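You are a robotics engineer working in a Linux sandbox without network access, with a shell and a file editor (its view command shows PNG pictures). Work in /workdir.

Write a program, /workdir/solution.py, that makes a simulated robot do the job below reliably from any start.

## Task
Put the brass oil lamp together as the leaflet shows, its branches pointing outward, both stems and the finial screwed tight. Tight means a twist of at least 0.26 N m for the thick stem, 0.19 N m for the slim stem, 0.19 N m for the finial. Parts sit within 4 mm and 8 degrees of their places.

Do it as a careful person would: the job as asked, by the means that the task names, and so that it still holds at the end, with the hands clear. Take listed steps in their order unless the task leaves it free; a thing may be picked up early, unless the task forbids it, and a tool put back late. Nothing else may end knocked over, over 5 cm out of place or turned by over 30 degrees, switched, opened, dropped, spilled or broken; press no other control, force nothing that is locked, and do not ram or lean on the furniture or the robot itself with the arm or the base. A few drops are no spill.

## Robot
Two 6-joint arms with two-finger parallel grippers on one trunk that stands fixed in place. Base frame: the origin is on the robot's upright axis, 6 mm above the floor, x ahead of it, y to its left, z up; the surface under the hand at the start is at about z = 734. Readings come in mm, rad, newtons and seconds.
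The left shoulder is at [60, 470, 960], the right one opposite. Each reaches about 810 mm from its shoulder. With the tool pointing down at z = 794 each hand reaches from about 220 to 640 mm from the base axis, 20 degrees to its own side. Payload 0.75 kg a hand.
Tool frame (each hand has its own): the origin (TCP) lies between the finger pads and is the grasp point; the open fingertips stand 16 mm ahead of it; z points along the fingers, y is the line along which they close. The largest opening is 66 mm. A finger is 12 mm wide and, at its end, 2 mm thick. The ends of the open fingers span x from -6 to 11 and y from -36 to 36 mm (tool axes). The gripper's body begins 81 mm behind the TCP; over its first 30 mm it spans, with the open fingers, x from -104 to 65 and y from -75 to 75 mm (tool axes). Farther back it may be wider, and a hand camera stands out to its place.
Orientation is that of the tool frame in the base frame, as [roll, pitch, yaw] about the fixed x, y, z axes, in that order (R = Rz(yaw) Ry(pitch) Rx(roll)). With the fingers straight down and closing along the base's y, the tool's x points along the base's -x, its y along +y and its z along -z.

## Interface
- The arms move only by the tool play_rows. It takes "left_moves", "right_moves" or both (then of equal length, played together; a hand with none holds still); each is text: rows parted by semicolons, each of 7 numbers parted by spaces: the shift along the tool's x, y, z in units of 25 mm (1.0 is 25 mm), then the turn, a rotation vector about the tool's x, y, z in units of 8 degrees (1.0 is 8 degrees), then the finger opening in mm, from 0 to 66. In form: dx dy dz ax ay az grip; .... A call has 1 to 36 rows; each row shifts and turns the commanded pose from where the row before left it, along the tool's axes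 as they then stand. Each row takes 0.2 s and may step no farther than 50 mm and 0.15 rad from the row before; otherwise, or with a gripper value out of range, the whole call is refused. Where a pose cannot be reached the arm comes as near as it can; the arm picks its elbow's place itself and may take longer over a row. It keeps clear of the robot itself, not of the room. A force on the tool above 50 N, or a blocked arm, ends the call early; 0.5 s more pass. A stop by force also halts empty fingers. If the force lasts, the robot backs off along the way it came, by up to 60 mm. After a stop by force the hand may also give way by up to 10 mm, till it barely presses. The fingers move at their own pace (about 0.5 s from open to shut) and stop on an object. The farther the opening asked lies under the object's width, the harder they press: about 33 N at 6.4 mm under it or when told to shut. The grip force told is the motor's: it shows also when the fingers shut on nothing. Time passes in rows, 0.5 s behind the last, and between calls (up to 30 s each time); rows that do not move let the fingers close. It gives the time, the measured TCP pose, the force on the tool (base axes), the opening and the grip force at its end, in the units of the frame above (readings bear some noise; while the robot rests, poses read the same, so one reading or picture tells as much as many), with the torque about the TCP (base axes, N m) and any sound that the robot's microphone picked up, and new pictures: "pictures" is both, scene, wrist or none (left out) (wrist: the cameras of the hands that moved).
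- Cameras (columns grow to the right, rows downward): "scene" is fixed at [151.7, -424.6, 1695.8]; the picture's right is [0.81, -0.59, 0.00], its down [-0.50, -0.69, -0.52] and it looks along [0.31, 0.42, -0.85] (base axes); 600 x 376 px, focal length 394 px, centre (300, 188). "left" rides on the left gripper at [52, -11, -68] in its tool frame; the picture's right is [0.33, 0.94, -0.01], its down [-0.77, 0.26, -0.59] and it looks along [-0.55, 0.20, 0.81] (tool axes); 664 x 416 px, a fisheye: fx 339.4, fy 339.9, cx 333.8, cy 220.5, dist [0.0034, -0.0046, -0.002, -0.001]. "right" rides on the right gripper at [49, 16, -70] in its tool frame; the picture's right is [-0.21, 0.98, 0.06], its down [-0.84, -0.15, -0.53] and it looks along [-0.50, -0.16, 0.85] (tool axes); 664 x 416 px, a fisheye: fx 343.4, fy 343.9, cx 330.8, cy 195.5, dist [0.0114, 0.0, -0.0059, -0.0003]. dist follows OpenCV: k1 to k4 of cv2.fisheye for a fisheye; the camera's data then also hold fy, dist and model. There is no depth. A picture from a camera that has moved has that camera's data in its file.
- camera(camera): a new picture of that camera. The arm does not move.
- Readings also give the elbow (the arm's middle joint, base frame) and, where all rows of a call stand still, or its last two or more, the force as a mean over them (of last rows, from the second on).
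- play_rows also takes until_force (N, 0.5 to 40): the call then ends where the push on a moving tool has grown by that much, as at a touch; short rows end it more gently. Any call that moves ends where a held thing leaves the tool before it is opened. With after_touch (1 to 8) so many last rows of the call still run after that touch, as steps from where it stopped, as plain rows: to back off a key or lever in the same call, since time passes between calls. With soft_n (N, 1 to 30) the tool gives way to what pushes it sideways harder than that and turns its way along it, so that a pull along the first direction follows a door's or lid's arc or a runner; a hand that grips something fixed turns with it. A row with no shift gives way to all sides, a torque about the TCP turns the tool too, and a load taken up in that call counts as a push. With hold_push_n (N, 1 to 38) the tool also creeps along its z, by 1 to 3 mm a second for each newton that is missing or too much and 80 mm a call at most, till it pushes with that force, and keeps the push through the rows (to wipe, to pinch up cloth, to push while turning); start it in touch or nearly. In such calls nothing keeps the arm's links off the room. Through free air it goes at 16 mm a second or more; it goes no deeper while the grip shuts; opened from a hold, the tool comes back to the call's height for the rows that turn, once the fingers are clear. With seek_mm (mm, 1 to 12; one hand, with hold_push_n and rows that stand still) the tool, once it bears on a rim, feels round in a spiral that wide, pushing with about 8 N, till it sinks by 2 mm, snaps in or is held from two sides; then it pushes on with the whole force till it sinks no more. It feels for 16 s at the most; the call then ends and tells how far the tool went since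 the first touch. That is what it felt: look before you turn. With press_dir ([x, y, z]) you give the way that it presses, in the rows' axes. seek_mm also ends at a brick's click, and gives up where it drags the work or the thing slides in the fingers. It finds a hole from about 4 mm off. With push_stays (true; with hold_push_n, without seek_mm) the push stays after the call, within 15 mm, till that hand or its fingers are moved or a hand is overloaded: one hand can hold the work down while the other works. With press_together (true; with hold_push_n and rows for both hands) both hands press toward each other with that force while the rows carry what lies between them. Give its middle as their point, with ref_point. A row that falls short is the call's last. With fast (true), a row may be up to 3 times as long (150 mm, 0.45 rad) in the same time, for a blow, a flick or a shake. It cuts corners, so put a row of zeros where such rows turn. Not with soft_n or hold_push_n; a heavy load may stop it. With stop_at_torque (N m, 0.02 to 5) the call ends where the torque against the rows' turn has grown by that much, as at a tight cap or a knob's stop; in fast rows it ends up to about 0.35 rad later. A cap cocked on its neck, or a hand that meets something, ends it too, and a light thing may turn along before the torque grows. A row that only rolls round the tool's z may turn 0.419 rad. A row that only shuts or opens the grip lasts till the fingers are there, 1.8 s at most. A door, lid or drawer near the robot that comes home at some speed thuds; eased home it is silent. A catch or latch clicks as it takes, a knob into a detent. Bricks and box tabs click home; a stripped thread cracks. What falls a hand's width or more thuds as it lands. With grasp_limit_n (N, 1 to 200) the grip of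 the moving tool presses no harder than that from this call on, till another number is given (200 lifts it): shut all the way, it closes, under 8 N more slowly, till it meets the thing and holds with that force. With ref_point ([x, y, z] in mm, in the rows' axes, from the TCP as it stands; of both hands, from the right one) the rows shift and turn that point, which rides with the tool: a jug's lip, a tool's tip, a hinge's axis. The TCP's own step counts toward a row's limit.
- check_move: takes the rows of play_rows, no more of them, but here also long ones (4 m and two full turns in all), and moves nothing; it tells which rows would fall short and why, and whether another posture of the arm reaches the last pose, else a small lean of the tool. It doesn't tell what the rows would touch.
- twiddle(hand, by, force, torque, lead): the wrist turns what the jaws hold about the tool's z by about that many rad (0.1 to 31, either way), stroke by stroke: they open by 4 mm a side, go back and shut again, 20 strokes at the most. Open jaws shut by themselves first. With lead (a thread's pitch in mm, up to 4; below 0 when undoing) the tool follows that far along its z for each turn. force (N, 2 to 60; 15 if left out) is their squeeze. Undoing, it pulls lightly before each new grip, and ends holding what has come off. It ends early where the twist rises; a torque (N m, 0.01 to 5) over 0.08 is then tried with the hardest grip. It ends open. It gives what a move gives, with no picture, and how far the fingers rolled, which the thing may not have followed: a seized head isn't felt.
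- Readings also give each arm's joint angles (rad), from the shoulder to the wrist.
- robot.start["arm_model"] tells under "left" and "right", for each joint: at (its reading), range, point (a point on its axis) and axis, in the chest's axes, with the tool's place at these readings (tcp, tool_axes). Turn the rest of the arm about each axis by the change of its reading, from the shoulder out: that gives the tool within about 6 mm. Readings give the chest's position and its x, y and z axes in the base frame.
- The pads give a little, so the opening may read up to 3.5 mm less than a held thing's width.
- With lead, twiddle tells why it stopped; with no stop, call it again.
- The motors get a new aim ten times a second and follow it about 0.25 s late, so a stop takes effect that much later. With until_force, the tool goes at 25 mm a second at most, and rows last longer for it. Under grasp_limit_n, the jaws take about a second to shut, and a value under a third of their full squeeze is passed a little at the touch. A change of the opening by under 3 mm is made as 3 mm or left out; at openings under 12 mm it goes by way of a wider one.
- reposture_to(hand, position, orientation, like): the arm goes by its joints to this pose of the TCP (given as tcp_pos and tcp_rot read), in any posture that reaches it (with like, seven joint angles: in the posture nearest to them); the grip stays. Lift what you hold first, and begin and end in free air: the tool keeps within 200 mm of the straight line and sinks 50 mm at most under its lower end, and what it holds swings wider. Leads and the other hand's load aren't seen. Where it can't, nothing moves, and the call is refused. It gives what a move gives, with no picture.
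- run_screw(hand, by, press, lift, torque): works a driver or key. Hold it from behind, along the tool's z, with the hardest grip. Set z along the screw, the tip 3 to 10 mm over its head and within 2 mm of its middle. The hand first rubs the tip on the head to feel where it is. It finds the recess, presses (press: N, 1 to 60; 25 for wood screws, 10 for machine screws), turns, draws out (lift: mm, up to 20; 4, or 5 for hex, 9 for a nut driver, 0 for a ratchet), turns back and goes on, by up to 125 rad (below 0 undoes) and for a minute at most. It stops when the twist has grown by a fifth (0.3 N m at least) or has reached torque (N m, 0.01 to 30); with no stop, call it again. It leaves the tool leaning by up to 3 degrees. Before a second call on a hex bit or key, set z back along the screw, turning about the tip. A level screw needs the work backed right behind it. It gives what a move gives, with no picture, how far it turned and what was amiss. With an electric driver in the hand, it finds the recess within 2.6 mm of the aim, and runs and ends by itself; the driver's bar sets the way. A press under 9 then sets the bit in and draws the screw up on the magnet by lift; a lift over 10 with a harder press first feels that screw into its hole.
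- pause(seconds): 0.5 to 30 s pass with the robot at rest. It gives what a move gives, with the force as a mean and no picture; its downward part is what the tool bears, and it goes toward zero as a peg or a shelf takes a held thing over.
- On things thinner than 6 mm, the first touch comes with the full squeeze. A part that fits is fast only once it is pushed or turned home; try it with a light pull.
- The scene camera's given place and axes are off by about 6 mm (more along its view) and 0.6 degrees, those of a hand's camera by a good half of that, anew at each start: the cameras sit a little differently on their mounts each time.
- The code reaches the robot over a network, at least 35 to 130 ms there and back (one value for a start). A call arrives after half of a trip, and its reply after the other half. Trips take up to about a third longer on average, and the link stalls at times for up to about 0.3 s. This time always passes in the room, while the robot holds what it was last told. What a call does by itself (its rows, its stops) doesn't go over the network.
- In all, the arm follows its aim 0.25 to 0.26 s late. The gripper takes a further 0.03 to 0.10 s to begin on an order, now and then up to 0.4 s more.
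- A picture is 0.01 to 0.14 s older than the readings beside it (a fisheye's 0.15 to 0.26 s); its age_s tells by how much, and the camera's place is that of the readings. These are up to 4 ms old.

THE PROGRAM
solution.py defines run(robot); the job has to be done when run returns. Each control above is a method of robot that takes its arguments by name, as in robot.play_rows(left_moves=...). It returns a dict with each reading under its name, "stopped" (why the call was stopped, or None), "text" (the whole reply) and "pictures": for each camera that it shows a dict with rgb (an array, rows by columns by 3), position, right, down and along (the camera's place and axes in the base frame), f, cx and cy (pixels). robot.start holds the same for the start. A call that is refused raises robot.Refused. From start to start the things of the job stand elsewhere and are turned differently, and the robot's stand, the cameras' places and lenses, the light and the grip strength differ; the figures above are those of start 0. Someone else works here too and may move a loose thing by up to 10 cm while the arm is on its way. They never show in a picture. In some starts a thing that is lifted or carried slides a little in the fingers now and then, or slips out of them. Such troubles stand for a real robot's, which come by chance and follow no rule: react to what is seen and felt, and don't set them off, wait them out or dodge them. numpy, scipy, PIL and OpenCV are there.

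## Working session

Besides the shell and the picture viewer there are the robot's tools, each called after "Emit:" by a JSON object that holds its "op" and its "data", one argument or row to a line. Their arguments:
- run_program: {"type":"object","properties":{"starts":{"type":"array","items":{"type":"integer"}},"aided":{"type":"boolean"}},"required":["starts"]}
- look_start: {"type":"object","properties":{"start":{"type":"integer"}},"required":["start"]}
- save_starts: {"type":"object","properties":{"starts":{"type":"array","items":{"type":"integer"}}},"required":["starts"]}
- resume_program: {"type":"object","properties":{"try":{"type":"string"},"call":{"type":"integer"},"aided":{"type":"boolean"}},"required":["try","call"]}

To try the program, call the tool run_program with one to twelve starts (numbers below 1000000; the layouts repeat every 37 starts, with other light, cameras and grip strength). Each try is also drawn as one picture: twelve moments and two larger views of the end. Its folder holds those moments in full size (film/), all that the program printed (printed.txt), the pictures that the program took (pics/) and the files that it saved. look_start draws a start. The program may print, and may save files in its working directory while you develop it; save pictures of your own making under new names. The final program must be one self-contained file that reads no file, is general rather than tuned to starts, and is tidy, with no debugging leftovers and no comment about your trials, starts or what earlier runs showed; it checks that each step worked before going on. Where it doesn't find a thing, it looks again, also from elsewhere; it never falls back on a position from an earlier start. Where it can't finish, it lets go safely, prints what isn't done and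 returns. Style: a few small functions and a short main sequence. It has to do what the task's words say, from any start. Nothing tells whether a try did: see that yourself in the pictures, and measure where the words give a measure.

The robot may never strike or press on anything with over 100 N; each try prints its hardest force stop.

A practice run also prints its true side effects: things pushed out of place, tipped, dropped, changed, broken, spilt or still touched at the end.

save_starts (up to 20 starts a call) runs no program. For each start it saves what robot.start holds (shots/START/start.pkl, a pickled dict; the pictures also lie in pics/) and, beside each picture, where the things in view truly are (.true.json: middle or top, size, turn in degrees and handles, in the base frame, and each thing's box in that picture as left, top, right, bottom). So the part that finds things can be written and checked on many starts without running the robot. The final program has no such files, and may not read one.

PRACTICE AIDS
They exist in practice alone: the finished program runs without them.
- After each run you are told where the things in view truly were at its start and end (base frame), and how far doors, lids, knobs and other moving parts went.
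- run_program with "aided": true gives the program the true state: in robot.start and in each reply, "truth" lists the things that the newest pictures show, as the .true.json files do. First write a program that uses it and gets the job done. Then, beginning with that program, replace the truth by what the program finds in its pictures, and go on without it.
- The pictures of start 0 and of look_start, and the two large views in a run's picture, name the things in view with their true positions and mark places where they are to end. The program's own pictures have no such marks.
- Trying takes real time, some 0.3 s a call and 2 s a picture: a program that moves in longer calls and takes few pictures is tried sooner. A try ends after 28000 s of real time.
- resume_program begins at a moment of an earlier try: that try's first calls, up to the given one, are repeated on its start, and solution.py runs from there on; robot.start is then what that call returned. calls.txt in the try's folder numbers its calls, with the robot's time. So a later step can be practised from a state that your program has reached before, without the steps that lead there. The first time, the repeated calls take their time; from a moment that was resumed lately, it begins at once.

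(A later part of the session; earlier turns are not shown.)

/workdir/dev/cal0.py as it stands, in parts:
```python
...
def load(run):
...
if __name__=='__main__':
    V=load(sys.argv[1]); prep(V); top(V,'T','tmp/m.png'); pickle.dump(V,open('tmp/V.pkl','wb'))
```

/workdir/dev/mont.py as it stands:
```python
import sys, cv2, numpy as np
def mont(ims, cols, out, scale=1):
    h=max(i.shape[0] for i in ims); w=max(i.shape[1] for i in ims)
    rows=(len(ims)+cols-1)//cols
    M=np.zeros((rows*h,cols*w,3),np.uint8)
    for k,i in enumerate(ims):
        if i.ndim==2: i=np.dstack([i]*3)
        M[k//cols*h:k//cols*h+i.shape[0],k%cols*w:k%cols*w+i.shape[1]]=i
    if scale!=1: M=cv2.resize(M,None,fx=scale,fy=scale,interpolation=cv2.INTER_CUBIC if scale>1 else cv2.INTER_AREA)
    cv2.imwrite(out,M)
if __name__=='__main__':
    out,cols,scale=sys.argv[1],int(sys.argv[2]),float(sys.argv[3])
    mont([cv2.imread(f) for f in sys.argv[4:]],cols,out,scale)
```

```bash
cd /workdir; head -c 1700 runs/009_start0/printed.txt; cat > dev/vw.py <<'E'
import sys,glob; sys.path.insert(0,'dev')
from geo import *
from mont import mont
run=glob.glob('runs/%03d_*'%int(sys.argv[1]))[0]
V=pickle.load(open(run+'/views.pkl','rb')); print(len(V),''.join(v['h'][0] for v in V))
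idx=eval(sys.argv[2]) if len(sys.argv)>2 else range(len(V))
ims=[cv2.putText(V[i]['c']['rgb'][...,::-1].copy(),str(i),(30,30),0,.8,(255,255,255),2) for i in idx]
mont(ims,int(sys.argv[3]) if len(sys.argv)>3 else 3,'tmp/m.png',float(sys.argv[4]) if len(sys.argv)>4 else .9)
E
python3 dev/vw.py 9
```

```text
  fine [0.73 1.58 1.15 2.09 2.54 1.85 2.38 1.39] bias [-1.25 -6.36  0.19 -5.82 -5.02  0.74]
moved left [348.82  39.49 794.64] z [ 0.28 -0.27 -0.92] F [5.9, -5.2, 0.1] M [-0.04, 0.01, 0.02] w 7.6 33.0 t 27.3
    lamp foot [350.0, 37.0, 766.0] -59.0 0
  fine [0.58] bias [-0.87  3.8  -2.76  6.14 -1.84 -3.17]
  fine [0.95 0.41] bias [-3.25  0.52  4.73  6.96 -8.35 -2.47]
grip left [561.33 451.14 769.45] z [ 0. -0. -1.] F [5.0, -1.2, 5.1] M [0.35, 0.19, -0.08] w 27.7 32.9 t 55.0
  fine [1.79 0.9  1.29 1.12 2.1  2.83 0.64 1.53] bias [-1.22 -1.79 -2.87  3.06  1.89 -0.29]
    drip dish [561.0, 450.0, 857.0] 37.0 0
 left [560.99 451.68 870.04] z [ 0. -0. -1.] F [5.0, -1.4, -2.6] M [0.05, 0.08, 0.02] w 27.7 32.7 t 64.9
STOP stopped in row 2 (left hand): the arm was blocked (hand on the other arm); the commanded pose is now the measured one
  fine [20.93 12.56  7.02  7.2   6.41  6.97  4.22 13.64] bias [126.83  22.71  17.33   9.99 -11.57 -44.69]
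    lamp foot [350.0, 37.0, 766.0] -59.0 0
    drip dish [356.0, 37.0, 812.0] -9.0 1
down left [353.09  36.27 821.54] z [ 0.01 -0.01 -1.  ] F [-2.8, 6.0, 6.0] M [0.07, -0.05, 0.0] w 27.7 32.6 t 82.9
down left [353.72  34.23 821.4 ] z [ 0.01 -0.02 -1.  ] F [0.4, 2.3, 11.2] M [0.11, 0.0, 0.04] w 27.4 32.8 t 84.8
down left [356.68  30.73 819.44] z [ 0.03 -0.04 -1.  ] F [-1.3, 4.2, 14.4] M [-0.13, -0.19, 0.08] w 27.0 32.8 t 86.4
down left [358.77  27.96 818.56] z [ 0.04 -0.06 -1.  ] F [-0.9, 6.0, 18.9] M [-0.08, -0.1, 0.04] w 27.0 33.9 t 88.0
push left [359.63  26.94 818.19] z [ 0.04 -0.06 -1.  ] F [-1.6, 4.3, 23.0] M [-0.31, -0.35, -0.02] w 27.0 33.0 t 89.3
    lamp foot [350.0, 37.0, 766.0] -59.0 0
    drip dish [360.0, 24.0, 805.0] -1.0 13
open10 llrllrrlll
```

View /workdir/tmp/m.png

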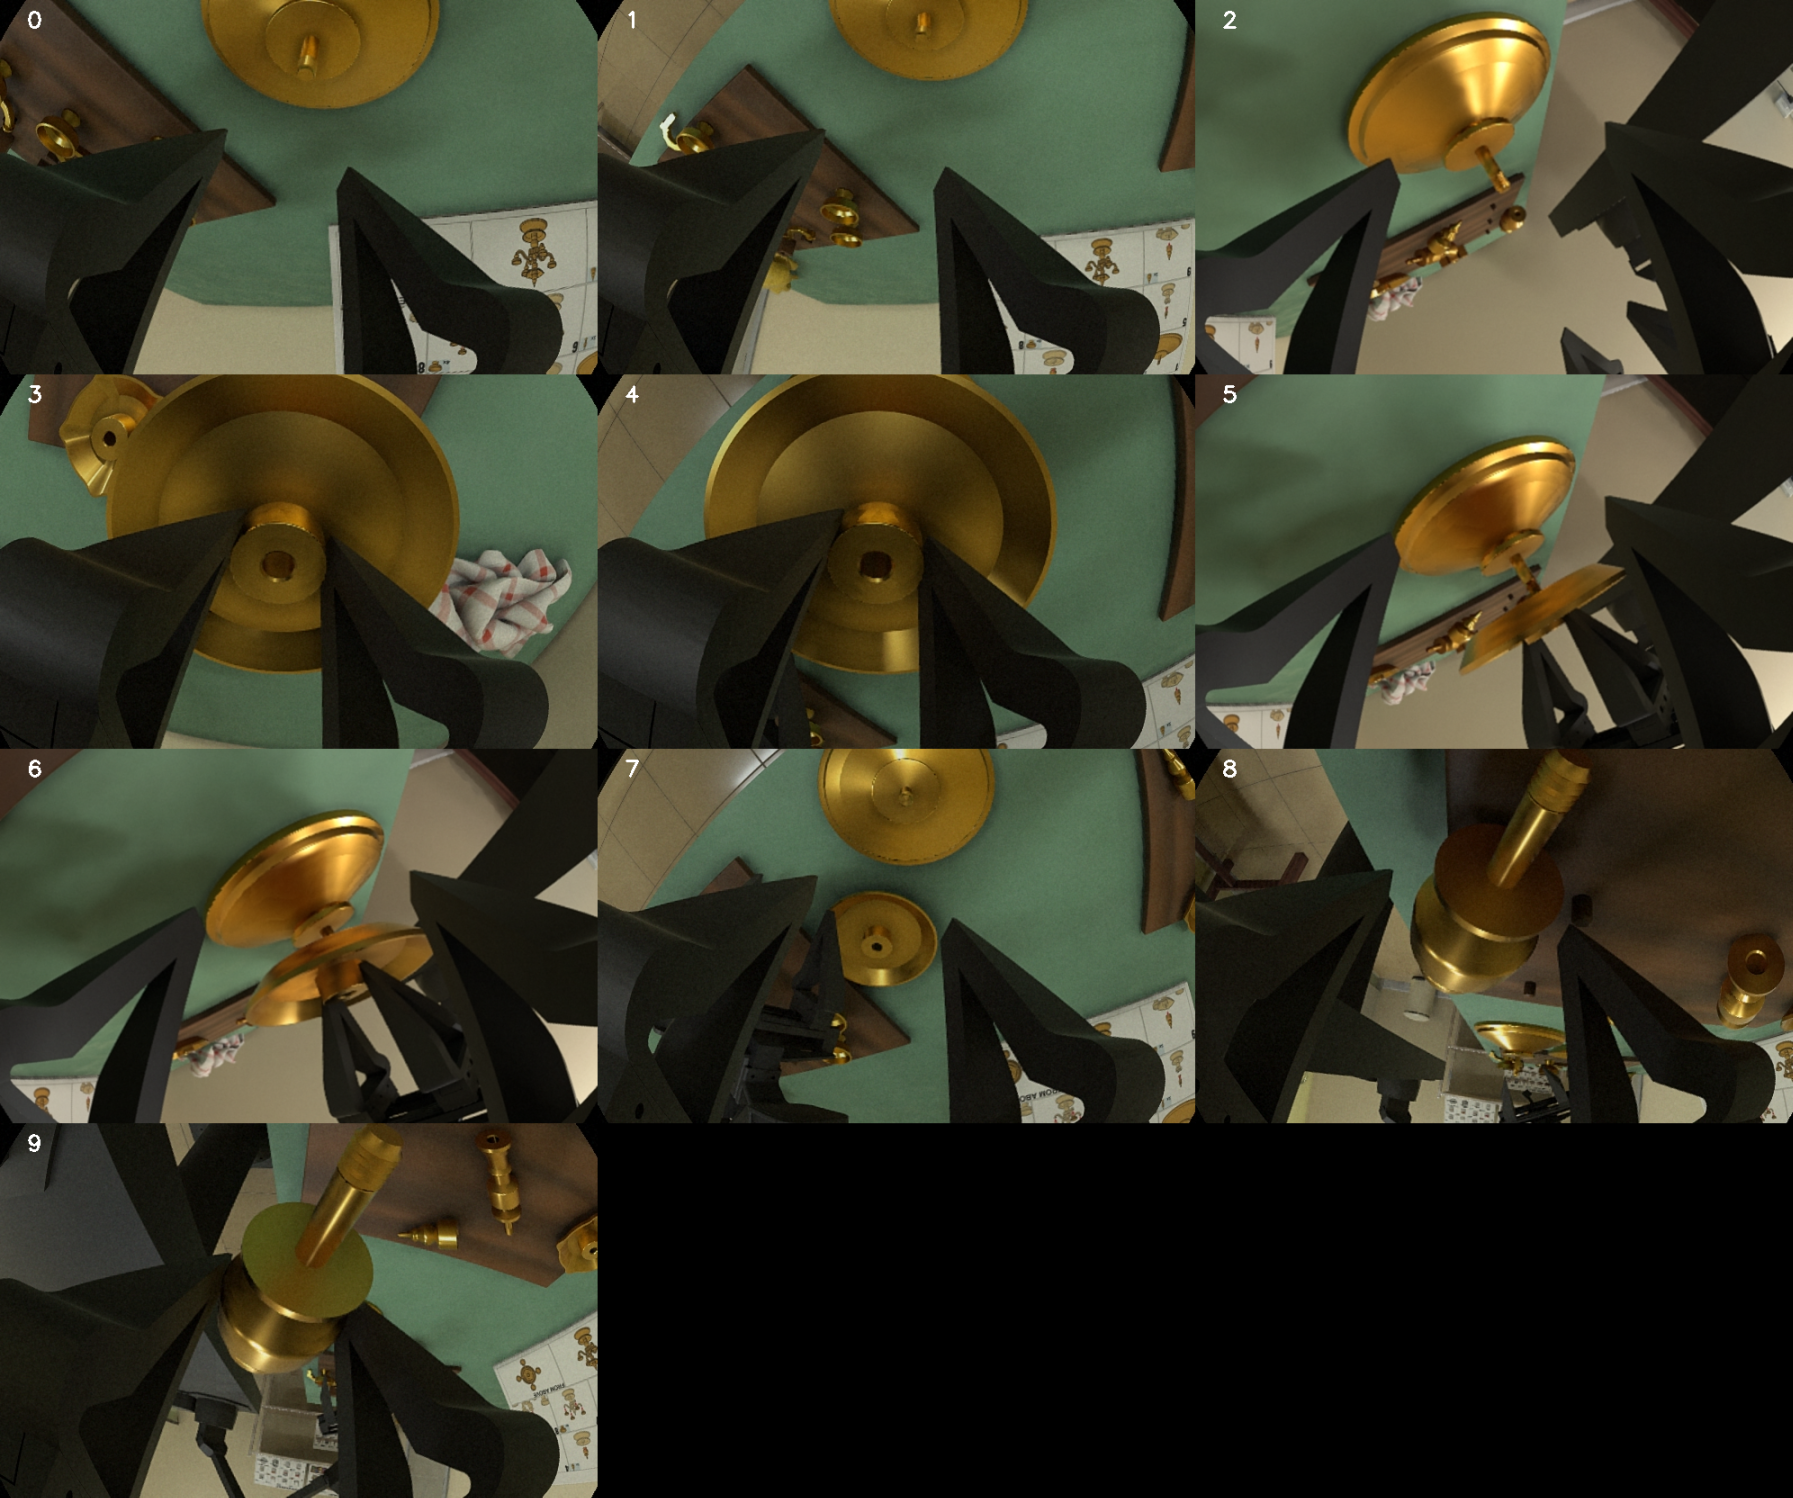

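```bash
cd /workdir && ls . dev runs tmp && wc -l dev/*.py
```

```text
.:
dev
pics
runs
shots
solution.py
start0
tmp

dev:
base0.py
base1.py
base2.py
base3.py
cal0.py
cal1.py
cal2.py
cal_s0.py
geo.py
kin.py
mk.sh
mont.py
rect.py
truth.py
views0.py
vw.py

runs:
002_start1
004_start0
005_start0
006_start0
007_start0
008_start0
009_start0

tmp:
A2.pkl
A5.pkl
A6.pkl
C.pkl
V.pkl
V2.pkl
a.py
m.png
m2.png
m3.png
main.py
   39 dev/base0.py
   29 dev/base1.py
   78 dev/base2.py
   41 dev/base3.py
   46 dev/cal0.py
   46 dev/cal1.py
   54 dev/cal2.py
    1 dev/cal_s0.py
   29 dev/geo.py
   22 dev/kin.py
   13 dev/mont.py
   15 dev/rect.py
    7 dev/truth.py
   11 dev/views0.py
    8 dev/vw.py
  439 total
```

```bash
cd /workdir && cat dev/geo.py dev/kin.py dev/base2.py dev/base3.py dev/mk.sh dev/cal_s0.py
```

```text
import numpy as np, pickle, cv2
from scipy.spatial.transform import Rotation as Rot
np.set_printoptions(precision=2, suppress=True, linewidth=170)
def unit(v): v=np.asarray(v,float); return v/np.linalg.norm(v,axis=-1,keepdims=True)
def pose(R,p):
    T=np.eye(4); T[:3,:3]=R; T[:3,3]=p; return T
def ex(v): return pose(Rot.from_rotvec(v[3:6]).as_matrix(),v[:3])
def lg(T): return np.r_[T[:3,3],Rot.from_matrix(T[:3,:3]).as_rotvec()]
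def lgd(T): return lg(T)*[1,1,1,57.296,57.296,57.296]
inv=np.linalg.inv
def camT(c): 
    u,_,vt=np.linalg.svd(np.array([c['right'],c['down'],c['along']]).T)
    return pose(u@vt,c['position'])
def tcp(r,h): return pose(Rot.from_euler('xyz',r[h+'_tcp_rot']).as_matrix(),r[h+'_tcp_pos'])
def app(T,P): return np.asarray(P)@T[:3,:3].T+T[:3,3]
def projc(c,P):
    if 'dist' not in c: return P[...,:2]/P[...,2:]*c['f']+[c['cx'],c['cy']]
    r=np.hypot(P[...,0],P[...,1])+1e-12; t=np.arctan2(r,P[...,2]); k=c['dist']; t2=t*t
    td=t*(1+t2*(k[0]+t2*(k[1]+t2*(k[2]+t2*k[3]))))
    return P[...,:2]*(td/r)[...,None]*[c['f'],c['fy']]+[c['cx'],c['cy']]
def proj(c,T,P): return projc(c,app(inv(T),P))
def rays(c,uv):
    uv=np.asarray(uv,float)
    if 'dist' not in c:
        x=(uv-[c['cx'],c['cy']])/c['f']; return unit(np.concatenate([x,np.ones_like(x[...,:1])],-1))
    x=(uv-[c['cx'],c['cy']])/[c['f'],c['fy']]; td=np.linalg.norm(x,axis=-1)+1e-12; t=td.copy(); k=c['dist']
    for _ in range(6):
        t2=t*t; t=td/(1+t2*(k[0]+t2*(k[1]+t2*(k[2]+t2*k[3]))))
    return np.concatenate([x*(np.sin(t)/td)[...,None],np.cos(t)[...,None]],-1)
SIDE={'left':-1.0,'right':1.0}
QLO=np.array([-3.05,-1.81,0.035,-3.05,-1.83,-3.05]); QHI=np.array([3.05,1.22,3.1,3.05,2.199,3.05])
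def rx(a): c,s=np.cos(a),np.sin(a); return np.array([[1,0,0],[0,c,-s],[0,s,c]])
def ry(a): c,s=np.cos(a),np.sin(a); return np.array([[c,0,s],[0,1,0],[-s,0,c]])
def rz(a): c,s=np.cos(a),np.sin(a); return np.array([[c,-s,0],[s,c,0],[0,0,1]])
def frames(h,q):
    s=SIDE[h]; T=np.eye(4); out=[]
    for R,p in ((rz(s*q[0]),(60,-470*s,960)),(ry(q[1]),(0,0,0)),(ry(q[2]),(59.55,0,300)),(rz(s*q[3]),(0,0,200)),(ry(q[4]),(0,0,100)),(rz(s*q[5]),(0,0,199.7))):
        T=T@pose(R,p); out.append(T)
    return out
def fk(h,q): return frames(h,q)[-1]
def wrap(a): return (a+np.pi)%(2*np.pi)-np.pi
def ik(h,T,flip=False):
    s=SIDE[h]; w=T[:3,3]-199.7*T[:3,2]-[60,-470*s,960]
    a,b=np.hypot(59.55,300),300.0; d=np.linalg.norm(w); off=np.arctan2(59.55,300)
    if d>a+b: return None
    e=np.arccos((d*d-a*a-b*b)/(2*a*b)); yaw=np.arctan2(w[1],w[0])
    q1=np.arccos(w[2]/d)-np.arctan2(b*np.sin(e),a+b*np.cos(e))-off; q2=e+off
    M=(rz(yaw)@ry(q1+q2)).T@T[:3,:3]; f=-1 if flip else 1
    q3=np.arctan2(f*M[1,2],f*M[0,2]); q4=f*np.arccos(np.clip(M[2,2],-1,1)); N=(rz(q3)@ry(q4)).T@M
    return np.array([s*yaw,q1,q2,s*q3,q4,s*np.arctan2(N[1,0],N[0,0])])
def joints(r,h): return np.delete(np.array(r[h+'_joint angles']),2)
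def sag(h,q):
    F=frames(h,q); ms=[(1,app(F[1],[20,0,200]),.8),(2,app(F[2],[0,0,120]),.4),(3,app(F[3],[0,0,50]),.4),(4,app(F[4],[0,0,50]),.2),(5,app(F[5],[-10,0,-100]),.6)]
    ax=[F[k][:3,1] if k in(1,2,4) else F[k][:3,2]*SIDE[h] for k in range(6)]
    return np.array([sum(np.cross(p-F[k][:3,3],[0,0,-9.8e-3*m])@ax[k] for l,p,m in ms if l>=k) for k in range(6)])*[0,2.7e-3,2.1e-3,8e-3,8e-3,30e-3]
def tool(p,z,y):
    z=unit(z); y=unit(np.array(y)-z*(z@np.array(y,float))); return pose(np.array([np.cross(y,z),y,z]).T,p)
def sh(T,d): T=T.copy(); T[:3,3]+=d; return T
DN=[0,0,-1]
class B:
    def __init__(s,robot):
        s.r=robot; s.last=robot.start; s.log=[]; s.truth=robot.start.get('truth',[])
        s.base={h:pose(np.eye(3),[60,-470*SIDE[h],960])@ex(CAL[h][12:])@pose(np.eye(3),[-60,470*SIDE[h],-960]) for h in SIDE}
        s.cmd={}; s.grip={h:66 if s.last[h+'_gripper_force']<3 else 0 for h in SIDE}; s.views=[]
        s.mount={'left':ex(np.r_[53.12,-11.84,-68.75,np.radians([-31.62,-21.46,68.36])])@ex(CAL['left'][6:12]),'right':ex(np.r_[48.98,14.94,-72.6,np.radians([-19.65,-30.57,98.03])])@ex(CAL['right'][6:12])}
        for h in SIDE: s.sync(h)
    def q(s,h):
        q=joints(s.last,h); p=ik(h,tcp(s.last,h),q[4]<0)
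        return p if p is not None and np.abs(p-q).max()<.01 else q
    def sync(s,h): q=s.q(h); s.cmd[h]=fk(h,q-sag(h,q))
    def T(s,h): q=s.q(h); return s.base[h]@fk(h,q+CAL[h][:6])@inv(fk(h,q))@tcp(s.last,h)
    def solve(s,h,T,flip=None):
        q=ik(h,inv(s.base[h])@T,s.q(h)[4]<0 if flip is None else flip)
        if q is None: return None
        q=q-CAL[h][:6]
        return q if (q>QLO+.02).all() and (q<QHI-.02).all() else None
    def call(s,name,say=False,**k):
        r=getattr(s.r,name)(**k)
        if 'left_tcp_pos' in r: s.last=r
        if r['stopped']: print('STOP',r['stopped'])
        if say: print('  >>',name,' | '.join(l for l in r['text'].split('\n') if not l.startswith(('left_','right_','chest','left joints','right joints'))))
        for h,c in r.get('pictures',{}).items():
            s.views.append(dict(h=h,c=c,T=s.T(h)@inv(tcp(s.last,h))@camT(c)@ex(CAL[h][6:12]) if h in SIDE else camT(c),tools={g:s.T(g) for g in SIDE},truth=r.get('truth'),last={k:v for k,v in s.last.items() if k!='pictures'}))
            s.truth=r.get('truth')
        return r
    def thing(s,name,near=None):
        L=[o for o in s.truth if name in o['name']]
        return min(L,key=lambda o:np.linalg.norm(np.array(o['centre'][:2])-near)) if near is not None else L[0] if L else None
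    def show(s,*names):
        for o in s.truth:
            if any(n in o['name'] for n in names): print('   ',o['name'],o['centre'],o['yaw'],o['tilt'])
    def state(s,h,tag=''):
        r=s.last; print(tag,h,s.T(h)[:3,3],'z',s.T(h)[:3,2],'F',r[h+'_contact_force'],'M',r[h+'_wrist_torque'],'w',r[h+'_gripper_width'],r[h+'_gripper_force'],'t',r['clock'])
    def rows(s,h,Ts,still=0,**k):
        Ts=[s.cmd[h]]+Ts+[(Ts or [s.cmd[h]])[-1]]*still
        rows=[' '.join('%.5f'%v for v in [*(lgd(inv(a)@b)/[25,25,25,8,8,8]),s.grip[h]]) for a,b in zip(Ts,Ts[1:])]; s.cmd[h]=Ts[-1]
        for i in range(0,len(rows),36):
            r=s.call('play_rows',**{h+'_moves':';'.join(rows[i:i+36])},**k)
            if r['stopped']: break
        if r['stopped'] or 'hold_push_n' in k or 'soft_n' in k: s.sync(h)
        return r
    def go(s,h,T,flip=None,**k):
        q=s.solve(h,T,flip); assert q is not None,('unreachable',T); q=q-sag(h,q); q0=ik(h,s.cmd[h],s.q(h)[4]<0)
        n=int(np.ceil(max(np.abs(q-q0)[:3].sum()/0.06,np.abs(q-q0).sum()/0.14,1e-6)))
        return s.rows(h,[fk(h,q0+(q-q0)*(i+1)/n) for i in range(n)],still=2,**k)
    def line(s,h,T,step=15,still=1,**k):
        A=s.T(h); d=T[:3,3]-A[:3,3]; w=Rot.from_matrix(T[:3,:3]@A[:3,:3].T).as_rotvec(); C=s.cmd[h]
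        n=int(np.ceil(max(np.linalg.norm(d)/step,np.linalg.norm(w)/.1,1e-6)))
        return s.rows(h,[pose(Rot.from_rotvec(w*t).as_matrix()@C[:3,:3],C[:3,3]+d*t) for t in np.arange(1,n+1)/n],still=still,**k)
    def fine(s,h,T,tol=.8,n=8):
        g=s.solve(h,T); es=[]
        for i in range(n):
            e=np.linalg.norm((s.T(h)[:3,3]-T[:3,3])*[1,1,.5]); es.append(e)
            if e<tol: break
            s.rows(h,[fk(h,ik(h,s.cmd[h],g[4]<0)+(g-s.q(h)))],still=1)
        print('  fine',np.array(es))
    def jaw(s,h,w,**k): s.grip[h]=w; return s.rows(h,[],still=3,**k)
    def look(s,h,at,d,dist,rolls=np.arange(-3,3.2,.2)):
        z=unit(d); x=unit(np.cross([1,0,0.3],z)); best=None
        for a in rolls:
            T=pose(np.array([x,np.cross(z,x),z]).T@rz(a),np.array(at)-dist*z)@inv(s.mount[h]); q=s.solve(h,T)
            low=app(T,[[0,36,16],[0,-36,16],[65,75,-81],[65,-75,-81],[-104,30,-81],[-104,-30,-81],[0,0,-260]])[:,2].min()
            if q is not None and low>790 and abs(q[4])>.2:
                c=np.abs(q-s.q(h)).sum()
                if best is None or c<best[0]: best=(c,T)
        if best is None: print('no view',at,d); return
        s.go(h,best[1]); return s.pic(h)
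    def pic(s,h): return s.call('camera',camera=h)
    def save(s): pickle.dump(s.views,open('views.pkl','wb'))
PLAY=np.array([3.5,10,6,2,2,5])*1e-3
GIVE=1/np.array([100,265,227,70,70,10.])
def jac(h,q,p=(0,0,0)):
    F=frames(h,q); ax=np.array([F[k][:3,1] if k in(1,2,4) else F[k][:3,2]*SIDE[h] for k in range(6)])
    return np.c_[np.cross(ax,[app(F[5],p)-f[:3,3] for f in F]),ax].T
class C(B):
    def __init__(s,robot):
        s.lean={h:np.zeros(6) for h in SIDE}; s.bias={h:np.zeros(6) for h in SIDE}; s.load={h:0 for h in SIDE}; s.qc={}; s.goal={}; s.push={h:0 for h in SIDE}
        B.__init__(s,robot)
    def lead(s,h,q,push=0): return -sag(h,q)+GIVE*jac(h,q)[2]*1e-3*(s.load[h]-push)+PLAY*s.lean[h]
    def sync(s,h):
        q=s.goal[h]=s.q(h); s.lean[h]=np.zeros(6); s.push[h]=0; s.qc[h]=q+s.bias[h]+s.lead(h,q); s.cmd[h]=fk(h,s.qc[h])
    def drive(s,h,path,push=0,free=True,still=1,**k):
        Ts=[]
        for g,p in zip(path,np.linspace(s.push[h],push,len(path)+1)[1:]):
            s.lean[h]=np.clip(s.lean[h]+(g-s.goal[h])/.0015,-1,1); s.goal[h]=g
            s.qc[h]=g+s.bias[h]+s.lead(h,g,p); Ts.append(fk(h,s.qc[h]))
        s.push[h]=push
        r=s.rows(h,Ts,still=still,**k)
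        if free: s.learn(h)
        return r
    def learn(s,h): q=s.goal[h]=s.q(h); s.bias[h]=s.qc[h]-q-s.lead(h,q)
    def go(s,h,T,flip=None,**k):
        q=s.solve(h,T,flip); assert q is not None,('unreachable',T); q0=s.goal[h]
        n=int(np.ceil(max(np.abs(q-q0)[:3].sum()/0.05,np.abs(q-q0).sum()/0.11,1e-6)))
        return s.drive(h,[q0+(q-q0)*(i+1)/n for i in range(n)],still=2,**k)
    def at(s,h): return s.base[h]@fk(h,s.goal[h]+CAL[h][:6])
    def line(s,h,T,step=15,**k):
        A=s.at(h); d=T[:3,3]-A[:3,3]; w=Rot.from_matrix(T[:3,:3]@A[:3,:3].T).as_rotvec()
        n=int(np.ceil(max(np.linalg.norm(d)/step,np.linalg.norm(w)/.09,1e-6)))
        return s.drive(h,[s.solve(h,pose(Rot.from_rotvec(w*t).as_matrix()@A[:3,:3],A[:3,3]+d*t)) for t in np.arange(1,n+1)/n],**k)
    def fine(s,h,T,tol=.6,n=8):
        es=[]
        for i in range(n):
            A=s.T(h); d=T[:3,3]-A[:3,3]; w=Rot.from_matrix(T[:3,:3]@A[:3,:3].T).as_rotvec()
            es.append(np.linalg.norm(d*[1,1,.4]))
            if es[-1]<tol: break
            W=np.array([3,3,1.2,150,150,150]); J=jac(h,s.q(h))*W[:,None]
            dq=np.linalg.solve(J.T@J+np.diag((PLAY*4e4)**2),J.T@(np.r_[d,w]*W))
            s.drive(h,[s.q(h)+dq])
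        print('  fine',np.array(es),'bias',s.bias[h]*1000)
cat dev/geo.py dev/kin.py dev/cal_s0.py dev/base2.py dev/base3.py - > solution.py
cat >> solution.py <<'F'
def run(robot):
    b=C(robot)
    try: main(b)
    finally: b.save()
F
CAL={'left': [0.0144, 0.00414, -0.00721, -0.04851, -0.02986, 0.0214, -1.11013, 4.44235, 3.05619, 0.00614, -0.00035, -0.00059, -7.53466, -0.35453, -1.85004, 0.00154, -0.00158, -0.00235], 'right': [0.00704, 0.00029, -0.00517, -0.0335, -0.01117, 0.03032, -0.12139, 0.85122, 9.86447, 0.00052, 0.00425, 0.00264, -2.99941, 1.76844, -2.36296, -0.00316, 1e-05, 0.00113]}
```

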